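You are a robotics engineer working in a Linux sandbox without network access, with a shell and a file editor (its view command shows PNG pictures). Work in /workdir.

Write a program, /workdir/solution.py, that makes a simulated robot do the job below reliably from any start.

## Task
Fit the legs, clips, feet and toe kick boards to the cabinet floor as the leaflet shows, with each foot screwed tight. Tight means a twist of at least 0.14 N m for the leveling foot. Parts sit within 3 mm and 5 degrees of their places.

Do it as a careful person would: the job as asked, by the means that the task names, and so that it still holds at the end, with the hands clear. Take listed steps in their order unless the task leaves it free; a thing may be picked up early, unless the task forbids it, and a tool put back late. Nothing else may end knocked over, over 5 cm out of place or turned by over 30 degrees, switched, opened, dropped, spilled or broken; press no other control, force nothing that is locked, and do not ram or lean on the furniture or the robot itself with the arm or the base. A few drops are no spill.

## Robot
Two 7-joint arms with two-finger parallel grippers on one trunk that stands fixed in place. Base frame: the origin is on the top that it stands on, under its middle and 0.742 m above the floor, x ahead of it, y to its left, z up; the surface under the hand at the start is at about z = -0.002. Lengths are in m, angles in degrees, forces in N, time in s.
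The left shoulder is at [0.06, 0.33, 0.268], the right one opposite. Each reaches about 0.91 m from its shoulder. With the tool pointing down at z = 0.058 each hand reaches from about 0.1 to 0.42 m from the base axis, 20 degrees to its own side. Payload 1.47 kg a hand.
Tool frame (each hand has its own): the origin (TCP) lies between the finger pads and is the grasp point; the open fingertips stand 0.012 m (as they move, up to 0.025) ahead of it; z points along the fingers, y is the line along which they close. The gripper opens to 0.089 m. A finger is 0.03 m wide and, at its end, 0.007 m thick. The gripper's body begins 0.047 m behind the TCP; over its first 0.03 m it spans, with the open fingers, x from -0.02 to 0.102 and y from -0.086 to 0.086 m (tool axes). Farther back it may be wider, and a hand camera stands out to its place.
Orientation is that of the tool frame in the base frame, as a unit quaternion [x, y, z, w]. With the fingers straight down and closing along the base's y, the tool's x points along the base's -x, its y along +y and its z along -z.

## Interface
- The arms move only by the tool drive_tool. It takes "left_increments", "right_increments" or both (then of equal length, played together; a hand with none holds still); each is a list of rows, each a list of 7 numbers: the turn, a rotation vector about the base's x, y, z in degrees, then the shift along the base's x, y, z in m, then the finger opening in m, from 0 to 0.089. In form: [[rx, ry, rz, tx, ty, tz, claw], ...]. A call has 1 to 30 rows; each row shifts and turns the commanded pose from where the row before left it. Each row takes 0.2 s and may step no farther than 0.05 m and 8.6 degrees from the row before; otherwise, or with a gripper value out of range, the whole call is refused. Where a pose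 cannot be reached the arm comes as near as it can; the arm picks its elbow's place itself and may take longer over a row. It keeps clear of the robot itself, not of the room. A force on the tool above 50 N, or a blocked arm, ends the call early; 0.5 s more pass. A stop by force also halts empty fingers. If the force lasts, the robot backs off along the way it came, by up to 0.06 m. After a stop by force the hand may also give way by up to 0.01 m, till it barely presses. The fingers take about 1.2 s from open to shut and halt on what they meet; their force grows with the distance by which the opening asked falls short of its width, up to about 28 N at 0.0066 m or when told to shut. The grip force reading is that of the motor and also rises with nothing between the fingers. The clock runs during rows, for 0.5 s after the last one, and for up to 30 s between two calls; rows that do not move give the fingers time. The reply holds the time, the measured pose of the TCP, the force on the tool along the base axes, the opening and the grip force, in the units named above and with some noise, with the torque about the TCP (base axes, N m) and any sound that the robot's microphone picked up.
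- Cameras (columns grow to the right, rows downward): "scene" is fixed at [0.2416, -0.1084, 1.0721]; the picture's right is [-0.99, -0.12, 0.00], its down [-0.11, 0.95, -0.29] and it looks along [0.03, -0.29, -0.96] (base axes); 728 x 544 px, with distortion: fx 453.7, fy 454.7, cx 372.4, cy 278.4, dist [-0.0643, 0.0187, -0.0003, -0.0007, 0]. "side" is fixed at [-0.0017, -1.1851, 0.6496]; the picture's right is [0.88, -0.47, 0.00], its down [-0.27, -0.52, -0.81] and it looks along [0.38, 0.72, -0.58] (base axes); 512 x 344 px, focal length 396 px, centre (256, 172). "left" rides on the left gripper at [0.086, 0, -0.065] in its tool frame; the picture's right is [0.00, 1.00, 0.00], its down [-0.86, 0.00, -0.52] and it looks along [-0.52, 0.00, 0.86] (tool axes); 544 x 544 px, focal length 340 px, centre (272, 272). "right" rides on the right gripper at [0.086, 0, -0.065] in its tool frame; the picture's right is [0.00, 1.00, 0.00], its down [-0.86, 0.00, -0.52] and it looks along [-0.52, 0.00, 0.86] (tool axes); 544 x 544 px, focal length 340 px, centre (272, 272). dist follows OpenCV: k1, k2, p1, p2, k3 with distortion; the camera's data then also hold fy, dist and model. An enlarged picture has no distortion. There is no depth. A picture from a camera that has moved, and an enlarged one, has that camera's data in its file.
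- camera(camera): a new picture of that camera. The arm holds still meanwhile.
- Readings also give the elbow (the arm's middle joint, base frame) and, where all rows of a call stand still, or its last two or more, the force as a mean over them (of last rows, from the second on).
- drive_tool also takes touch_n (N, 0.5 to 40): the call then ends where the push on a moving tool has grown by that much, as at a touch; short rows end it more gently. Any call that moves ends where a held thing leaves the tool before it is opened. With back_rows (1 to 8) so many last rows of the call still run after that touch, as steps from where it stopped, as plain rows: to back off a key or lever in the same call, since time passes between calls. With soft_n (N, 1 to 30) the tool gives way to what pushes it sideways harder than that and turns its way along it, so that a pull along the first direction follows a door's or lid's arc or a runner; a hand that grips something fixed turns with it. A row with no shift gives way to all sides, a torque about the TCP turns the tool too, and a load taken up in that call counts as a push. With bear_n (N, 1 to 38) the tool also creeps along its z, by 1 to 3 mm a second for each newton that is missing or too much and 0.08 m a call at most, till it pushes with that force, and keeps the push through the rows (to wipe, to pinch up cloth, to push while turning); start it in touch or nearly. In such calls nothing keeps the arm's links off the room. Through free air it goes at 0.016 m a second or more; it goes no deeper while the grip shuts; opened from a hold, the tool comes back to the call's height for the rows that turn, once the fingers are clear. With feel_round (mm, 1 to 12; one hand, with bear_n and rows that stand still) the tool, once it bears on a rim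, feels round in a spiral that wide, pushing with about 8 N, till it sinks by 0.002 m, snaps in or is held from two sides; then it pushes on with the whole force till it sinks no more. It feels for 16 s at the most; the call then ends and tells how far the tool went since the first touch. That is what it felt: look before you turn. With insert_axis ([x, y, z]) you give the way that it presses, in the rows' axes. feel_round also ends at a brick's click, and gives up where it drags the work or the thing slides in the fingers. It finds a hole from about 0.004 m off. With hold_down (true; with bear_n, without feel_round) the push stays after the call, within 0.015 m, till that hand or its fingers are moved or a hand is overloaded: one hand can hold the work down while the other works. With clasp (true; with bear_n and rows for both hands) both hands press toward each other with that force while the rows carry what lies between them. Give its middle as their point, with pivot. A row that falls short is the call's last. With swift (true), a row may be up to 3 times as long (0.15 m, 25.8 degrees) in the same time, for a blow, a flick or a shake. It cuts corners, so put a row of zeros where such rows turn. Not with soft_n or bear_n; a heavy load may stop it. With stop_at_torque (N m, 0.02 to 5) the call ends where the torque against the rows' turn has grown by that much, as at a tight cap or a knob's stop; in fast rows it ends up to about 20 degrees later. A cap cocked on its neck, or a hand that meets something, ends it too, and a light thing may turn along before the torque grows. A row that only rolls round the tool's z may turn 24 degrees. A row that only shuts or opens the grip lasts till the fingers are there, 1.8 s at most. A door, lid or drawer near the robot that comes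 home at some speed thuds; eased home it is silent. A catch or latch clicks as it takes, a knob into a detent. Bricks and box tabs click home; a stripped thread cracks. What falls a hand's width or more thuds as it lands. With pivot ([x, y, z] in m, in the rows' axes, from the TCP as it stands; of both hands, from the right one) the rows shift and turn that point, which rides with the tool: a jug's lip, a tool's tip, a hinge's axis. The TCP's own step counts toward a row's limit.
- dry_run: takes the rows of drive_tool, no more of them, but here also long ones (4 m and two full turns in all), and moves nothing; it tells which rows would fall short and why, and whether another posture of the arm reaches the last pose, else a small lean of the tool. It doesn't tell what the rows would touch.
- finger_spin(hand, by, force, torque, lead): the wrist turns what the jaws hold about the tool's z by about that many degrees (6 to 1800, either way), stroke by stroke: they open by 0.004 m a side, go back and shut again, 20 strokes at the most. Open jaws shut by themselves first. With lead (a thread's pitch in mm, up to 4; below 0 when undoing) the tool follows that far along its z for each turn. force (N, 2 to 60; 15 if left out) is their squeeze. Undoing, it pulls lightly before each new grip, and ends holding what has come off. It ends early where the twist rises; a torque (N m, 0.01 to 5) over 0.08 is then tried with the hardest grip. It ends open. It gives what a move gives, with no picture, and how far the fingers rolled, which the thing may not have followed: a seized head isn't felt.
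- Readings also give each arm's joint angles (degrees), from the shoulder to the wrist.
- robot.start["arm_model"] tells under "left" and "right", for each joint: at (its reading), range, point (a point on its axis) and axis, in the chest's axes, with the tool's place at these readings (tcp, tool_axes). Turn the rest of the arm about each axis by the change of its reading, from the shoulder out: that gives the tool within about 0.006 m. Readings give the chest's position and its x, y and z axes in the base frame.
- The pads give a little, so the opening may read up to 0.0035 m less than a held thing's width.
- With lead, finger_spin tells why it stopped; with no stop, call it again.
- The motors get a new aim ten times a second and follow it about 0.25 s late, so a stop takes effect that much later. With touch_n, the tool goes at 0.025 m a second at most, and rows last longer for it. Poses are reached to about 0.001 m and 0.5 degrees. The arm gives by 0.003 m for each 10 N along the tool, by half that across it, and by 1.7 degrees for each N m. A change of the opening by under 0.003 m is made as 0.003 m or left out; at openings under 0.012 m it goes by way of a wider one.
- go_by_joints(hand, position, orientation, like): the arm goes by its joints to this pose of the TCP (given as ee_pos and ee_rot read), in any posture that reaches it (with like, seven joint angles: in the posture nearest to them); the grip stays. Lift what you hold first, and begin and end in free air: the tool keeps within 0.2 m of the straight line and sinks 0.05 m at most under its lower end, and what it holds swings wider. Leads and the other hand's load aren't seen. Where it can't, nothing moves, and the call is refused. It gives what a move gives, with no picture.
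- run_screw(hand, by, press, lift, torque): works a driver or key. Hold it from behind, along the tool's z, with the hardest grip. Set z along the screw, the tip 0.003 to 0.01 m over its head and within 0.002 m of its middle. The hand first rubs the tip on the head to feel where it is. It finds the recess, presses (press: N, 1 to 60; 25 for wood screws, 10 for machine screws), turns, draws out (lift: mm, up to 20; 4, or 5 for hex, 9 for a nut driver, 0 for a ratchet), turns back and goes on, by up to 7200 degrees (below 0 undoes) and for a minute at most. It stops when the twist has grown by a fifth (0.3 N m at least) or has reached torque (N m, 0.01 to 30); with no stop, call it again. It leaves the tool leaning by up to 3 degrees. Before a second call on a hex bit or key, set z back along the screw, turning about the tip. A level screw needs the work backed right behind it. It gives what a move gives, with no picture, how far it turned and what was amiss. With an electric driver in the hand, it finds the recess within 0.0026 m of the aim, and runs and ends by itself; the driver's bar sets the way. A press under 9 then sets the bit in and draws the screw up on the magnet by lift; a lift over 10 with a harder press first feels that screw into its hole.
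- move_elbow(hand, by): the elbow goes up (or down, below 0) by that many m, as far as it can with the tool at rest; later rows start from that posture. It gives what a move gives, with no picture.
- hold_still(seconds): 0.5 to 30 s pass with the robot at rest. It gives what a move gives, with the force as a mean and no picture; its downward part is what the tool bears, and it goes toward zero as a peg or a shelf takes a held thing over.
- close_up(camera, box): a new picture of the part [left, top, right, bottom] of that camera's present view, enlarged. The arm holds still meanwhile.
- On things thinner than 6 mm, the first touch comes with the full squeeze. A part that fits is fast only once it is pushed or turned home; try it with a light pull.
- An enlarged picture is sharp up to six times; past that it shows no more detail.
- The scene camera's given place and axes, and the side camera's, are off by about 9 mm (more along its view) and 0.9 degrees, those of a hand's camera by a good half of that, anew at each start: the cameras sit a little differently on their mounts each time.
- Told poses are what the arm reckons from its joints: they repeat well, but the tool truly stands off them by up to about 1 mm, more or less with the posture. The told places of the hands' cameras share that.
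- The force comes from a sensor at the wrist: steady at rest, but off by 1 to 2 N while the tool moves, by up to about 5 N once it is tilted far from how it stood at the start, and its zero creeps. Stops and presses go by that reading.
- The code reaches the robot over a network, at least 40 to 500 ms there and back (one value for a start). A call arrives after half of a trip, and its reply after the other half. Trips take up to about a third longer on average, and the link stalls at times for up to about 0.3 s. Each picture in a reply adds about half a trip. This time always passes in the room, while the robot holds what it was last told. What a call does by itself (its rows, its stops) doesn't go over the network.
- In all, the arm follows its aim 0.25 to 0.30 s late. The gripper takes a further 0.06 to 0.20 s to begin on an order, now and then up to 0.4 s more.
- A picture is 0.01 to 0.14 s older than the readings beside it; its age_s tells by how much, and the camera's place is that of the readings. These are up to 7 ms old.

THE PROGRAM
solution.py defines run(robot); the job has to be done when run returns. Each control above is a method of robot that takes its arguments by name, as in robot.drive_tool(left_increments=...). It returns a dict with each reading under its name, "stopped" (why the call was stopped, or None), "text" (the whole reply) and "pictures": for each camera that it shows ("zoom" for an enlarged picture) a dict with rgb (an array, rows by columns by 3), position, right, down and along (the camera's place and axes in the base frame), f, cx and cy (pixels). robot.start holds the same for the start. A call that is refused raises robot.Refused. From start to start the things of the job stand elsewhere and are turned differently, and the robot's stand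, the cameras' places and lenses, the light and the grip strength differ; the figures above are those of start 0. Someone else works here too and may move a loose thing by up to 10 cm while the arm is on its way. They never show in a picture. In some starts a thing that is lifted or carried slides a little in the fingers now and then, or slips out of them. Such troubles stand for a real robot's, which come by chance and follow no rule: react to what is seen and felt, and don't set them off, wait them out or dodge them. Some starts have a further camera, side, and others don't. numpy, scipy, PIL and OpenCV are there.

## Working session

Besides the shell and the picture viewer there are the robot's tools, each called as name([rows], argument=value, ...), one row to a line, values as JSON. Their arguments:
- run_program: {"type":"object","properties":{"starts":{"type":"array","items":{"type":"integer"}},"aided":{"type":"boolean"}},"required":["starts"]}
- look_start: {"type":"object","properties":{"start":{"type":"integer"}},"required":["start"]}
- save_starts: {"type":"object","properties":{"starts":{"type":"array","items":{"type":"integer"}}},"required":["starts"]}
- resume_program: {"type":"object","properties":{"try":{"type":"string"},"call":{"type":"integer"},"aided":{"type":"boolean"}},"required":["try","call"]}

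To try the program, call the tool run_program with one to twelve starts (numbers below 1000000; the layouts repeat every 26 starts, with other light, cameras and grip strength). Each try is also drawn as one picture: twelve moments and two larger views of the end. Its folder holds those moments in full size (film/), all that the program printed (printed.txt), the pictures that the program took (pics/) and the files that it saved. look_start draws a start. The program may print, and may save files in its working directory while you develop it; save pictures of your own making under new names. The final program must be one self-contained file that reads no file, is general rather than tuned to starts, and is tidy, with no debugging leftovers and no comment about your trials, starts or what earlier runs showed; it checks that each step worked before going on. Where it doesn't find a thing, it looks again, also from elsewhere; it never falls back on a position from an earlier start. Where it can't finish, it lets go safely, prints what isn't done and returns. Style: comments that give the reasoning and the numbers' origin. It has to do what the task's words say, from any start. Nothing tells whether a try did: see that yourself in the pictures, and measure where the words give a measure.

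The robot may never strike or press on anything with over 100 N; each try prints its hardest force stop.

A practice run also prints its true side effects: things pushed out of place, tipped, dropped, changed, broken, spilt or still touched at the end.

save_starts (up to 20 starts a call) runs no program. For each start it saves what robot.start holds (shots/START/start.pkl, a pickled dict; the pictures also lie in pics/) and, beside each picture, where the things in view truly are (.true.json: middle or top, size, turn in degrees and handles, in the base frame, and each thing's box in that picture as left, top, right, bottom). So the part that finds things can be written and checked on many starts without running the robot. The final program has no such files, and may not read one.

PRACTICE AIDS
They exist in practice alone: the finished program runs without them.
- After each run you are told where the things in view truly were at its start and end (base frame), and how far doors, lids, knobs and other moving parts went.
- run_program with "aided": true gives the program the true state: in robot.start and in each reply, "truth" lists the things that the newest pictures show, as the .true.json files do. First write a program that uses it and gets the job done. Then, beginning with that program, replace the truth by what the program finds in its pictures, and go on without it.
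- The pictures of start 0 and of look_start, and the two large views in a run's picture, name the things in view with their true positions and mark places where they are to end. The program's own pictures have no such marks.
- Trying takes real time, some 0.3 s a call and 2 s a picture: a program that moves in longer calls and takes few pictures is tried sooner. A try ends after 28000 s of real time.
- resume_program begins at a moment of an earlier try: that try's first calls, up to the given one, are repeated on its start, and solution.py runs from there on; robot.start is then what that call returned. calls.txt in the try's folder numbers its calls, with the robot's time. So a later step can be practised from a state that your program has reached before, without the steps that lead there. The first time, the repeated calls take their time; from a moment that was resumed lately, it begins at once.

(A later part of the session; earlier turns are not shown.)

run_program(starts=[384,385,386,387,388,389,390,391,392,393])

```text
start 384: the program ran to its end; ended at 1484 s after 629 calls; force stops 0; side effects: none; picture: runs/060_start384/film.png
truly, at the start (base frame, m): cabinet floor middle [0.33, -0.058, 0.014], turned -91.0 degrees; cabinet leg middle [0.124, 0.198, 0.037], turned 84.0 degrees; toe kick clip middle [0.147, -0.451, 0.001], turned -128.0 degrees; cabinet leg middle [0.165, 0.135, 0.037], turned -150.0 degrees; toe kick clip middle [0.244, -0.433, 0.001], turned 16.0 degrees; cabinet leg middle [0.41, 0.327, 0.037], turned 92.0 degrees; toe kick clip middle [0.087, -0.076, 0.001], turned -99.0 degrees; cabinet leg middle [0.288, 0.372, 0.037], turned 174.0 degrees; toe kick clip middle [0.399, -0.501, 0.001], turned 20.0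 degrees; toe kick board middle [0.3, 0.196, 0.044], turned 175.0 degrees; toe kick board middle [0.255, -0.239, 0.044], turned -7.0 degrees; leveling foot middle [0.018, -0.222, 0.012], turned 19.0 degrees; leveling foot middle [0.231, -0.526, 0.012], turned 122.0 degrees; leveling foot middle [0.346, -0.416, 0.012], turned 158.0 degrees; leveling foot middle [0.337, -0.294, 0.016], turned 2.0 degrees; leaflet middle [0.555, -0.316, 0.127], turned -91.0 degrees
truly, at the end (base frame, m): cabinet floor middle [0.331, -0.059, 0.014], turned -91.0 degrees; cabinet leg middle [0.277, -0.148, 0.058], turned 89.0 degrees; toe kick clip middle [0.392, -0.15, 0.04], turned 89.0 degrees; cabinet leg middle [0.28, 0.032, 0.058], turned -2.0 degrees; toe kick clip middle [0.27, 0.032, 0.04], turned -92.0 degrees; cabinet leg middle [0.382, -0.15, 0.058], turned -1.0 degrees; toe kick clip middle [0.267, -0.148, 0.04], turned -91.0 degrees; cabinet leg middle [0.384, 0.03, 0.058], turned -2.0 degrees; toe kick clip middle [0.395, 0.03, 0.042], turned 88.0 degrees; toe kick board middle [0.426, -0.061, 0.057], turned 89.0 degrees; toe kick board middle [0.237, -0.057, 0.057], turned -91.0 degrees; leveling foot middle [0.277, -0.148, 0.097], turned -92.0 degrees; leveling foot middle [0.382, -0.15, 0.097], turned 116.0 degrees; leveling foot middle [0.385, 0.03, 0.097], turned 164.0 degrees; leveling foot middle [0.28, 0.032, 0.097], turned -18.0 degrees
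All parts are fitted.

start 385: the program ran to its end; ended at 1544 s after 799 calls; force stops 0; side effects: none; picture: runs/060_start385/film.png
truly, at the start (base frame, m): cabinet floor middle [0.277, -0.322, 0.013], turned -7.0 degrees; cabinet leg middle [0.042, -0.224, 0.036], turned 176.0 degrees; toe kick clip middle [0.097, -0.796, 0.0], turned -23.0 degrees; cabinet leg middle [0.277, -0.089, 0.036], turned -31.0 degrees; toe kick clip middle [0.189, -0.776, 0.0], turned -14.0 degrees; cabinet leg middle [0.097, -0.082, 0.036], turned -97.0 degrees; toe kick clip middle [0.305, -0.798, 0.0], turned 27.0 degrees; cabinet leg middle [0.346, -0.072, 0.036], turned 34.0 degrees; toe kick clip middle [0.386, -0.758, 0.0], turned -4.0 degrees; toe kick board middle [0.236, 0.059, 0.038], turned 32.0 degrees; toe kick board middle [0.296, -0.527, 0.043], turned -6.0 degrees; leveling foot middle [0.046, -0.497, 0.011], turned -153.0 degrees; leveling foot middle [0.212, -0.617, 0.008], turned -119.0 degrees; leveling foot middle [0.099, -0.577, 0.011], turned -53.0 degrees; leveling foot middle [0.385, -0.622, 0.008], turned -7.0 degrees; leaflet middle [0.564, -0.169, 0.126], turned 88.0 degrees
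truly, at the end (base frame, m): cabinet floor middle [0.314, -0.341, 0.013], turned -7.0 degrees; cabinet leg middle [0.218, -0.381, 0.057], turned -7.0 degrees; toe kick clip middle [0.411, -0.29, 0.039], turned 172.0 degrees; cabinet leg middle [0.41, -0.3, 0.057], turned -9.0 degrees; toe kick clip middle [0.395, -0.414, 0.039], turned -7.0 degrees; cabinet leg middle [0.397, -0.404, 0.057], turned -7.0 degrees; toe kick clip middle [0.233, -0.267, 0.039], turned -9.0 degrees; cabinet leg middle [0.231, -0.278, 0.057], turned -99.0 degrees; toe kick clip middle [0.217, -0.392, 0.039], turned -7.0 degrees; toe kick board middle [0.302, -0.434, 0.056], turned -7.0 degrees; toe kick board middle [0.326, -0.247, 0.056], turned 173.0 degrees; leveling foot middle [0.218, -0.381, 0.096], turned 44.0 degrees; leveling foot middle [0.231, -0.278, 0.096], turned -11.0 degrees; leveling foot middle [0.397, -0.404, 0.096], turned -153.0 degrees; leveling foot middle [0.41, -0.3, 0.096], turned -100.0 degrees; foot holder middle [0.293, -0.659, 0.006], turned -92.0 degrees
All parts are fitted.

start 386: the program ran to its end; ended at 1356 s after 601 calls; force stops 0; side effects: none; picture: runs/060_start386/film.png
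truly, at the start (base frame, m): cabinet floor middle [0.274, -0.116, 0.018], turned -165.0 degrees; cabinet leg middle [0.254, 0.224, 0.041], turned -99.0 degrees; toe kick clip middle [0.113, -0.468, 0.005], turned -147.0 degrees; cabinet leg middle [0.454, 0.018, 0.041], turned -40.0 degrees; toe kick clip middle [0.353, -0.49, 0.005], turned 43.0 degrees; cabinet leg middle [0.322, 0.21, 0.041], turned 116.0 degrees; toe kick clip middle [0.371, -0.591, 0.005], turned -67.0 degrees; cabinet leg middle [0.072, -0.083, 0.041], turned 82.0 degrees; toe kick clip middle [0.26, -0.498, 0.005], turned 22.0 degrees; toe kick board middle [0.321, 0.088, 0.048], turned -173.0 degrees; toe kick board middle [0.368, -0.291, 0.048], turned 0.0 degrees; leveling foot middle [0.184, -0.405, 0.016], turned 168.0 degrees; leveling foot middle [0.286, -0.585, 0.016], turned 24.0 degrees; leveling foot middle [0.476, -0.492, 0.016], turned -34.0 degrees; leveling foot middle [0.476, -0.372, 0.021], turned -80.0 degrees; leaflet middle [0.583, 0.098, 0.131], turned 95.0 degrees
truly, at the end (base frame, m): cabinet floor middle [0.275, -0.116, 0.018], turned -165.0 degrees; cabinet leg middle [0.201, -0.189, 0.062], turned -77.0 degrees; toe kick clip middle [0.204, -0.199, 0.045], turned 13.0 degrees; cabinet leg middle [0.175, -0.088, 0.062], turned -167.0 degrees; toe kick clip middle [0.346, -0.032, 0.045], turned -167.0 degrees; cabinet leg middle [0.349, -0.042, 0.062], turned 103.0 degrees; toe kick clip middle [0.172, -0.078, 0.045], turned -167.0 degrees; cabinet leg middle [0.375, -0.143, 0.062], turned 13.0 degrees; toe kick clip middle [0.378, -0.153, 0.045], turned 13.0 degrees; toe kick board middle [0.251, -0.025, 0.061], turned -165.0 degrees; toe kick board middle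 [0.297, -0.207, 0.061], turned 15.0 degrees; leveling foot middle [0.375, -0.143, 0.101], turned -94.0 degrees; leveling foot middle [0.201, -0.189, 0.101], turned 123.0 degrees; leveling foot middle [0.175, -0.088, 0.101], turned -132.0 degrees; leveling foot middle [0.349, -0.042, 0.101], turned -176.0 degrees; short brown tile middle [0.181, 0.525, 0.003], turned -88.0 degrees
All parts are fitted.

start 387: the program ran to its end; ended at 1263 s after 622 calls; force stops 0; side effects: none; picture: runs/060_start387/film.png
truly, at the start (base frame, m): cabinet floor middle [0.302, -0.267, 0.015], turned -97.0 degrees; cabinet leg middle [0.139, -0.055, 0.038], turned 38.0 degrees; toe kick clip middle [0.052, -0.677, 0.003], turned 59.0 degrees; cabinet leg middle [0.128, -0.152, 0.038], turned -114.0 degrees; toe kick clip middle [0.147, -0.617, 0.003], turned 75.0 degrees; cabinet leg middle [0.255, 0.011, 0.038], turned 178.0 degrees; toe kick clip middle [0.346, -0.714, 0.003], turned -7.0 degrees; cabinet leg middle [0.34, -0.005, 0.038], turned 41.0 degrees; toe kick clip middle [0.246, -0.63, 0.003], turned 59.0 degrees; toe kick board middle [0.313, -0.082, 0.046], turned 166.0 degrees; toe kick board middle [0.217, -0.464, 0.046], turned -6.0 degrees; leveling foot middle [0.101, -0.53, 0.018], turned -97.0 degrees; leveling foot middle [0.017, -0.584, 0.013], turned 110.0 degrees; leveling foot middle [0.361, -0.624, 0.017], turned 174.0 degrees; leveling foot middle [0.278, -0.73, 0.013], turned 95.0 degrees; leaflet middle [0.567, -0.089, 0.128], turned 84.0 degrees
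truly, at the end (base frame, m): cabinet floor middle [0.311, -0.264, 0.015], turned -97.0 degrees; cabinet leg middle [0.373, -0.181, 0.059], turned 82.0 degrees; toe kick clip middle [0.26, -0.168, 0.042], turned -99.0 degrees; cabinet leg middle [0.352, -0.36, 0.059], turned -8.0 degrees; toe kick clip middle [0.362, -0.361, 0.042], turned 82.0 degrees; cabinet leg middle [0.249, -0.348, 0.059], turned 82.0 degrees; toe kick clip middle [0.384, -0.182, 0.042], turned 82.0 degrees; cabinet leg middle [0.27, -0.169, 0.059], turned 81.0 degrees; toe kick clip middle [0.238, -0.346, 0.042], turned -98.0 degrees; toe kick board middle [0.218, -0.252, 0.059], turned -97.0 degrees; toe kick board middle [0.404, -0.275, 0.059], turned 83.0 degrees; leveling foot middle [0.27, -0.169, 0.098], turned 15.0 degrees; leveling foot middle [0.249, -0.348, 0.098], turned 98.0 degrees; leveling foot middle [0.373, -0.181, 0.098], turned -153.0 degrees; leveling foot middle [0.352, -0.36, 0.098], turned -100.0 degrees; foot holder middle [0.262, -0.558, 0.009], turned -96.0 degrees
All parts are fitted.

start 388: the program ran to its end; ended at 1253 s after 626 calls; force stops 0; side effects: none; picture: runs/060_start388/film.png
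truly, at the start (base frame, m): cabinet floor middle [0.292, -0.318, 0.016], turned 94.0 degrees; cabinet leg middle [0.224, 0.026, 0.039], turned -141.0 degrees; toe kick clip middle [-0.003, -0.688, 0.004], turned 152.0 degrees; cabinet leg middle [0.361, 0.106, 0.039], turned 68.0 degrees; toe kick clip middle [0.268, -0.689, 0.004], turned -22.0 degrees; cabinet leg middle [0.156, -0.014, 0.039], turned -166.0 degrees; toe kick clip middle [0.094, -0.564, 0.004], turned 3.0 degrees; cabinet leg middle [0.328, 0.009, 0.039], turned 169.0 degrees; toe kick clip middle [0.354, -0.78, 0.004], turned 60.0 degrees; toe kick board middle [0.29, -0.115, 0.047], turned 170.0 degrees; toe kick board middle [0.282, -0.496, 0.047], turned -6.0 degrees; leveling foot middle [0.236, -0.601, 0.019], turned -103.0 degrees; leveling foot middle [0.23, -0.771, 0.014], turned -57.0 degrees; leveling foot middle [0.009, -0.504, 0.014], turned 2.0 degrees; leveling foot middle [0.325, -0.57, 0.012], turned -153.0 degrees; leaflet middle [0.571, -0.13, 0.129], turned 84.0 degrees
truly, at the end (base frame, m): cabinet floor middle [0.326, -0.311, 0.016], turned 95.0 degrees; cabinet leg middle [0.282, -0.405, 0.06], turned -87.0 degrees; toe kick clip middle [0.256, -0.226, 0.043], turned -85.0 degrees; cabinet leg middle [0.267, -0.226, 0.06], turned 95.0 degrees; toe kick clip middle [0.397, -0.395, 0.043], turned 94.0 degrees; cabinet leg middle [0.386, -0.396, 0.06], turned -176.0 degrees; toe kick clip middle [0.38, -0.216, 0.043], turned 93.0 degrees; cabinet leg middle [0.37, -0.216, 0.06], turned -177.0 degrees; toe kick clip middle [0.272, -0.405, 0.043], turned -87.0 degrees; toe kick board middle [0.232, -0.319, 0.06], turned -85.0 degrees; toe kick board middle [0.42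, -0.303, 0.06], turned 95.0 degrees; leveling foot middle [0.282, -0.405, 0.1], turned 90.0 degrees; leveling foot middle [0.37, -0.216, 0.1], turned 122.0 degrees; leveling foot middle [0.386, -0.396, 0.1], turned -92.0 degrees; leveling foot middle [0.267, -0.226, 0.1], turned -34.0 degrees; foot holder middle [0.271, -0.603, 0.01], turned -96.0 degrees
All parts are fitted.

start 389: the program ran to its end; ended at 1321 s after 588 calls; force stops 0; side effects: none; picture: runs/060_start389/film.png
truly, at the start (base frame, m): cabinet floor middle [0.301, -0.181, 0.014], turned -101.0 degrees; cabinet leg middle [0.093, -0.064, 0.037], turned 132.0 degrees; toe kick clip middle [0.064, -0.603, 0.001], turned 89.0 degrees; cabinet leg middle [0.087, 0.17, 0.037], turned -65.0 degrees; toe kick clip middle [0.015, -0.475, 0.001], turned -169.0 degrees; cabinet leg middle [0.339, 0.128, 0.037], turned 32.0 degrees; toe kick clip middle [0.159, -0.633, 0.001], turned -9.0 degrees; cabinet leg middle [0.422, -0.009, 0.037], turned 129.0 degrees; toe kick clip middle [0.357, -0.643, 0.001], turned 30.0 degrees; toe kick board middle [0.284, 0.241, 0.039], turned -3.0 degrees; toe kick board middle [0.247, -0.428, 0.039], turned -5.0 degrees; leveling foot middle [0.27, -0.597, 0.012], turned 132.0 degrees; leveling foot middle [0.035, -0.132, 0.012], turned 19.0 degrees; leveling foot middle [0.292, -0.509, 0.017], turned -92.0 degrees; leveling foot middle [0.364, -0.512, 0.017], turned -92.0 degrees; leaflet middle [0.561, -0.003, 0.127], turned 85.0 degrees
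truly, at the end (base frame, m): cabinet floor middle [0.303, -0.18, 0.014], turned -101.0 degrees; cabinet leg middle [0.268, -0.082, 0.058], turned -101.0 degrees; toe kick clip middle [0.258, -0.08, 0.041], turned -101.0 degrees; cabinet leg middle [0.371, -0.101, 0.058], turned 168.0 degrees; toe kick clip middle [0.224, -0.256, 0.041], turned -101.0 degrees; cabinet leg middle [0.337, -0.278, 0.058], turned 79.0 degrees; toe kick clip middle [0.347, -0.28, 0.041], turned 80.0 degrees; cabinet leg middle [0.235, -0.259, 0.058], turned 79.0 degrees; toe kick clip middle [0.381, -0.103, 0.041], turned 78.0 degrees; toe kick board middle [0.211, -0.163, 0.057], turned -101.0 degrees; toe kick board middle [0.395, -0.197, 0.057], turned 80.0 degrees; leveling foot middle [0.268, -0.082, 0.097], turned -65.0 degrees; leveling foot middle [0.337, -0.278, 0.097], turned 64.0 degrees; leveling foot middle [0.235, -0.259, 0.097], turned -154.0 degrees; leveling foot middle [0.371, -0.101, 0.097], turned 117.0 degrees
All parts are fitted.

start 390: the program ran to its end; ended at 1198 s after 575 calls; force stops 0; side effects: none; picture: runs/060_start390/film.png
truly, at the start (base frame, m): cabinet floor middle [0.32, -0.337, 0.019], turned -90.0 degrees; cabinet leg middle [0.086, -0.201, 0.042], turned 29.0 degrees; toe kick clip middle [0.363, -0.825, 0.006], turned -104.0 degrees; cabinet leg middle [0.314, -0.07, 0.042], turned -90.0 degrees; toe kick clip middle [0.144, -0.527, 0.006], turned 143.0 degrees; cabinet leg middle [0.297, 0.017, 0.042], turned 16.0 degrees; toe kick clip middle [0.259, -0.791, 0.006], turned -30.0 degrees; cabinet leg middle [0.156, -0.091, 0.042], turned 37.0 degrees; toe kick clip middle [0.454, -0.785, 0.006],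 turned -35.0 degrees; toe kick board middle [0.328, -0.154, 0.049], turned -176.0 degrees; toe kick board middle [0.339, -0.53, 0.049], turned 3.0 degrees; leveling foot middle [0.197, -0.609, 0.021], turned -153.0 degrees; leveling foot middle [0.104, -0.663, 0.017], turned 11.0 degrees; leveling foot middle [0.233, -0.709, 0.017], turned -85.0 degrees; leveling foot middle [0.366, -0.72, 0.017], turned -25.0 degrees; board stand middle [0.327, -0.147, 0.008], turned 4.0 degrees
truly, at the end (base frame, m): cabinet floor middle [0.326, -0.332, 0.019], turned -90.0 degrees; cabinet leg middle [0.274, -0.422, 0.063], turned -91.0 degrees; toe kick clip middle [0.389, -0.242, 0.046], turned 90.0 degrees; cabinet leg middle [0.379, -0.242, 0.063], turned -90.0 degrees; toe kick clip middle [0.389, -0.422, 0.046], turned 90.0 degrees; cabinet leg middle [0.274, -0.242, 0.063], turned 89.0 degrees; toe kick clip middle [0.264, -0.422, 0.045], turned -91.0 degrees; cabinet leg middle [0.379, -0.422, 0.063], turned 0.0 degrees; toe kick clip middle [0.264, -0.242, 0.046], turned -91.0 degrees; toe kick board middle [0.232, -0.332, 0.062], turned -90.0 degrees; toe kick board middle [0.422, -0.332, 0.062], turned 90.0 degrees; leveling foot middle [0.274, -0.242, 0.102], turned 110.0 degrees; leveling foot middle [0.274, -0.422, 0.102], turned -84.0 degrees; leveling foot middle [0.379, -0.242, 0.102], turned -88.0 degrees; leveling foot middle [0.379, -0.422, 0.102], turned 150.0 degrees
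All parts are fitted.

start 391: the program ran to its end; ended at 1536 s after 657 calls; force stops 0; side effects: none; picture: runs/060_start391/film.png
truly, at the start (base frame, m): cabinet floor middle [0.274, -0.309, 0.018], turned -3.0 degrees; cabinet leg middle [0.302, 0.004, 0.041], turned -173.0 degrees; toe kick clip middle [0.263, -0.684, 0.006], turned 4.0 degrees; cabinet leg middle [0.102, 0.011, 0.041], turned -59.0 degrees; toe kick clip middle [0.493, -0.669, 0.006], turned -75.0 degrees; cabinet leg middle [0.054, -0.211, 0.041], turned 177.0 degrees; toe kick clip middle [0.198, -0.651, 0.006], turned 11.0 degrees; cabinet leg middle [0.465, -0.252, 0.041], turned 105.0 degrees; toe kick clip middle [0.189, -0.767, 0.006], turned -50.0 degrees; toe kick board middle [0.272, -0.137, 0.049], turned -172.0 degrees; toe kick board middle [0.373, -0.493, 0.049], turned 14.0 degrees; leveling foot middle [0.505, -0.607, 0.014], turned -108.0 degrees; leveling foot middle [0.195, -0.501, 0.016], turned 165.0 degrees; leveling foot middle [0.355, -0.658, 0.016], turned 85.0 degrees; leveling foot middle [0.451, -0.744, 0.016], turned 77.0 degrees; leaflet middle [0.583, -0.062, 0.131], turned 96.0 degrees
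truly, at the end (base frame, m): cabinet floor middle [0.308, -0.316, 0.018], turned -4.0 degrees; cabinet leg middle [0.401, -0.27, 0.062], turned -5.0 degrees; toe kick clip middle [0.402, -0.26, 0.045], turned 175.0 degrees; cabinet leg middle [0.222, -0.257, 0.062], turned 175.0 degrees; toe kick clip middle [0.214, -0.371, 0.045], turned -4.0 degrees; cabinet leg middle [0.394, -0.375, 0.062], turned -94.0 degrees; toe kick clip middle [0.223, -0.246, 0.045], turned 175.0 degrees; cabinet leg middle [0.214, -0.361, 0.062], turned 86.0 degrees; toe kick clip middle [0.393, -0.385, 0.045], turned -4.0 degrees; toe kick board middle [0.314, -0.222, 0.062], turned 176.0 degrees; toe kick board middle [0.3, -0.409, 0.062], turned -4.0 degrees; leveling foot middle [0.222, -0.257, 0.102], turned 170.0 degrees; leveling foot middle [0.394, -0.375, 0.101], turned -25.0 degrees; leveling foot middle [0.401, -0.27, 0.101], turned -152.0 degrees; leveling foot middle [0.214, -0.361, 0.101], turned 65.0 degrees
All parts are fitted.

start 392: the program ran to its end; ended at 1508 s after 733 calls; force stops 0; side effects: none; picture: runs/060_start392/film.png
truly, at the start (base frame, m): cabinet floor middle [0.369, -0.144, 0.014], turned -88.0 degrees; cabinet leg middle [0.155, 0.224, 0.037], turned -50.0 degrees; toe kick clip middle [0.357, -0.544, 0.002], turned -15.0 degrees; cabinet leg middle [0.087, 0.058, 0.037], turned 39.0 degrees; toe kick clip middle [0.195, -0.341, 0.002], turned 5.0 degrees; cabinet leg middle [0.351, 0.222, 0.037], turned -164.0 degrees; toe kick clip middle [0.449, -0.585, 0.002], turned 111.0 degrees; cabinet leg middle [0.438, 0.213, 0.037], turned 113.0 degrees; toe kick clip middle [0.5, -0.494, 0.002], turned 11.0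 degrees; toe kick board middle [0.333, 0.09, 0.045], turned 170.0 degrees; toe kick board middle [0.371, -0.312, 0.045], turned 5.0 degrees; leveling foot middle [0.214, -0.55, 0.012], turned -36.0 degrees; leveling foot middle [0.187, -0.109, 0.012], turned -137.0 degrees; leveling foot middle [0.412, -0.367, 0.017], turned 5.0 degrees; leveling foot middle [0.494, -0.41, 0.017], turned -84.0 degrees; leaflet middle [0.584, 0.102, 0.128], turned 95.0 degrees
truly, at the end (base frame, m): cabinet floor middle [0.37, -0.145, 0.014], turned -88.0 degrees; cabinet leg middle [0.42, -0.053, 0.058], turned -178.0 degrees; toe kick clip middle [0.311, -0.237, 0.041], turned -88.0 degrees; cabinet leg middle [0.321, -0.237, 0.058], turned 92.0 degrees; toe kick clip middle [0.305, -0.057, 0.041], turned -89.0 degrees; cabinet leg middle [0.425, -0.233, 0.058], turned -178.0 degrees; toe kick clip middle [0.43, -0.052, 0.042], turned 92.0 degrees; cabinet leg middle [0.316, -0.057, 0.058], turned 1.0 degrees; toe kick clip middle [0.436, -0.232, 0.041], turned 92.0 degrees; toe kick board middle [0.277, -0.149, 0.058], turned -88.0 degrees; toe kick board middle [0.465, -0.141, 0.058], turned 92.0 degrees; leveling foot middle [0.321, -0.237, 0.098], turned 51.0 degrees; leveling foot middle [0.425, -0.233, 0.098], turned 149.0 degrees; leveling foot middle [0.316, -0.057, 0.098], turned -109.0 degrees; leveling foot middle [0.42, -0.053, 0.098], turned -90.0 degrees; short brown tile middle [0.176, 0.524, 0.0], turned -88.0 degrees
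All parts are fitted.

start 393: the program ran to its end; ended at 1289 s after 641 calls; force stops 0; side effects: none; picture: runs/060_start393/film.png
truly, at the start (base frame, m): cabinet floor middle [0.359, -0.209, 0.011], turned -91.0 degrees; cabinet leg middle [0.18, -0.141, 0.034], turned -175.0 degrees; toe kick clip middle [0.192, -0.62, -0.001], turned 81.0 degrees; cabinet leg middle [0.093, -0.131, 0.034], turned -32.0 degrees; toe kick clip middle [0.171, -0.301, -0.001], turned 94.0 degrees; cabinet leg middle [0.314, 0.187, 0.034], turned 39.0 degrees; toe kick clip middle [0.301, -0.672, -0.001], turned 111.0 degrees; cabinet leg middle [0.086, 0.098, 0.034], turned 170.0 degrees; toe kick clip middle [0.275, -0.596, -0.001], turned -99.0 degrees; toe kick board middle [0.314, 0.017, 0.042], turned -165.0 degrees; toe kick board middle [0.359, -0.404, 0.042], turned -2.0 degrees; leveling foot middle [0.076, -0.458, 0.009], turned -165.0 degrees; leveling foot middle [0.47, -0.598, 0.009], turned -12.0 degrees; leveling foot middle [0.189, -0.479, 0.009], turned 92.0 degrees; leveling foot middle [0.473, -0.496, 0.014], turned -83.0 degrees; leaflet middle [0.589, 0.001, 0.124], turned 93.0 degrees
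truly, at the end (base frame, m): cabinet floor middle [0.359, -0.209, 0.011], turned -91.0 degrees; cabinet leg middle [0.305, -0.298, 0.055], turned 177.0 degrees; toe kick clip middle [0.299, -0.118, 0.038], turned -92.0 degrees; cabinet leg middle [0.309, -0.118, 0.055], turned -2.0 degrees; toe kick clip middle [0.424, -0.12, 0.038], turned 89.0 degrees; cabinet leg middle [0.409, -0.3, 0.055], turned 89.0 degrees; toe kick clip middle [0.42, -0.3, 0.038], turned 89.0 degrees; cabinet leg middle [0.414, -0.12, 0.055], turned 179.0 degrees; toe kick clip middle [0.295, -0.297, 0.038], turned -93.0 degrees; toe kick board middle [0.455, -0.21, 0.055], turned 89.0 degrees; toe kick board middle [0.266, -0.207, 0.055], turned -91.0 degrees; leveling foot middle [0.409, -0.3, 0.095], turned 114.0 degrees; leveling foot middle [0.309, -0.118, 0.095], turned 160.0 degrees; leveling foot middle [0.305, -0.298, 0.095], turned -169.0 degrees; leveling foot middle [0.414, -0.12, 0.095], turned -89.0 degrees
All parts are fitted.
```

```bash
cd /workdir; ls runs/060_start384; cat dev/ev.sh; for n in 384 385 386 387 388 389 390 391 392 393; do echo "== $n"; grep -h -i "setback" runs/060_start$n/printed.txt | cut -c1-140; done
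```

```text
calls.txt
film
film.png
log.txt
pics
printed.txt
solution.py
views.pkl
#!/bin/bash
# ev.sh 035_115 [from to]: steps and setbacks only
awk -v a=${2:-0} -v b=${3:-99999} '$1>=a && $1<=b' /workdir/runs/${1/_/_start}/log.txt | grep "== [fmsh][iola]\|== s[et]\|SETBACK\|refresh" | grep -v "SETBACK go_by" | sed 's/  */ /g; s/\.[0-9]//g; s/!! SETBACK/!!/' | cut -d' ' -f2,4- | cut -c1-${W:-140}
== 384
== 385
== 386
== 387
== 388
== 389
== 390
== 391
== 392
== 393
```

```bash
cd /workdir; cat runs/060_start385/printed.txt; for n in 384 385 386 387 388 389 390 391 392 393; do echo "== $n $(grep -c SETBACK runs/060_start$n/log.txt) $(grep -c 'move_aside' runs/060_start$n/log.txt)";  grep SETBACK runs/060_start$n/log.txt | cut -c1-150| head -3; done; bash dev/ev.sh 060_385; grep -h " hold m" runs/060_start*/log.txt | awk '{print}' | sort -t' ' -k1,1 | head -3
```

```text
All parts are fitted.
== 384 0 1
== 385 2 2
 231  462.6 !! SETBACK a clip slipped out of the fingers
 729 1410.8 !! SETBACK a board slipped out of the fingers
== 386 1 0
 115  232.6 !! SETBACK go_by_joints was refused: it found no way there; nothing moved
== 387 0 1
== 388 1 1
 511 1036.0 !! SETBACK a foot is not where it was
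== 389 0 0
== 390 0 0
== 391 2 2
 134  296.2 !! SETBACK a leg slipped out of the fingers
 282  637.4 !! SETBACK the arm fell short of its aim
== 392 17 2
  98  184.3 !! SETBACK go_by_joints was refused: it found no way there; nothing moved
 100  187.5 !! SETBACK go_by_joints was refused: it found no way there; nothing moved
 102  190.1 !! SETBACK go_by_joints was refused: it found no way there; nothing moved
== 393 2 1
 492  994.3 !! SETBACK a foot slipped out of the fingers
 528 1061.4 !! SETBACK a foot is not where it was
85 == slide right cabinet floor[277 -321 -6|172 t0] g5 [312 -341 -6|172 t0]
97 == fit_part right leg[97 -82 -6|83 t0] g0 [-90 52 21|0 t0]
111 == set_in right [394 -403 14|173 t0]
117 == fit_part right leg[42 -224 -6|85 t0] g7 [90 52 21|0 t0]
132 == set_in right [216 -382 14|83 t0]
138 == fit_part right leg[277 -88 -6|59 t0] g1 [-90 -52 21|0 t0]
151 == set_in right [407 -300 14|83 t0]
157 == fit_part right leg[346 -71 -6|33 t0] g1 [90 -52 21|0 t0]
170 == set_in right [228 -277 14|-96 t0]
177 == fit_part right clip[193 -765 -6|-104 t0] g0 [-90 52 39|90 t0]
191 == set_in right [395 -403 32|-97 t0]
199 == fit_part right clip[102 -786 -6|-112 t0] g2 [-90 -52 39|-90 t0]
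213 == set_in right [408 -300 32|82 t0]
221 == fit_part right clip[301 -788 -6|-62 t0] g3 [90 -52 39|-90 t0]
231 !! a clip slipped out of the fingers
245 refresh 4 views; gone new clip[328 -754 -6|-143 t0]
245 == fit_part right clip[328 -754 -6|-143 t0] g3 [90 -52 39|-90 t0]
260 == set_in right [229 -277 32|82 t0]
268 == fit_part right clip[387 -747 -6|-94 t0] g25 [90 52 39|90 t0]
282 == set_in right [217 -381 32|-97 t0]
290 == fit_part right foot[100 -577 -6|11 t0] g0 [-90 52 86|0 t0]
304 == set_in right [395 -403 79|-97 t0]
309 == finish right foot[394 -403 88|172 t0] g0 [-90 52 86|0 t0]
355 == fit_part right foot[46 -496 -6|11 t0] g1 [90 52 86|0 t0]
369 == set_in right [217 -380 79|-142 t0]
374 == finish right foot[217 -381 87|173 t0] g0 [90 52 86|0 t0]
458 == move_aside right foot[385 -635 -2|88 t51] g17 [76 -581 -2|0 t51]
469 == set_down right [76 -581 -2|0 t51]
475 == fit_part right foot[76 -581 -2|180 t51] g3 [-90 -52 86|0 t0]
488 == set_in right [408 -299 79|-6 t0]
493 == finish right foot[408 -300 87|173 t0] g0 [-90 -52 86|0 t0]
641 == move_aside right foot[209 -630 -2|74 t51] g26 [76 -581 -2|0 t51]
652 == set_down right [76 -581 -2|0 t51]
658 == fit_part right foot[76 -581 -2|0 t51] g3 [90 -52 86|0 t0]
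671 == set_in right [231 -277 79|172 t0]
676 == finish right foot[231 -277 87|172 t0] g0 [90 -52 86|0 t0]
720 == fit_part right board[295 -532 -1|-6 t0] g0 [0 101 18|180 t0]
729 !! a board slipped out of the fingers
743 refresh 4 views; gone new board[297 -534 -1|-6 t0]
743 == fit_part right board[240 52 -6|31 t0] g0 [0 101 18|180 t0]
759 == set_in right [301 -440 11|-7 t0]
765 == fit_part right board[297 -534 -1|-6 t0] g0 [0 -101 18|0 t0]
779 == set_in right [326 -239 11|173 t0]
797 refresh 4 views; gone new
 103  209.5   hold m0.63 slid 0.1 step -0.1 -0.0 -0.0 0.0 
 105  210.9   hold m0.69 slid 0.2 step 0.0 -0.2 -0.0 0.0 
 105  215.0   hold m0.61 slid 0.1 step 0.1 0.0 0.0 0.0 
```

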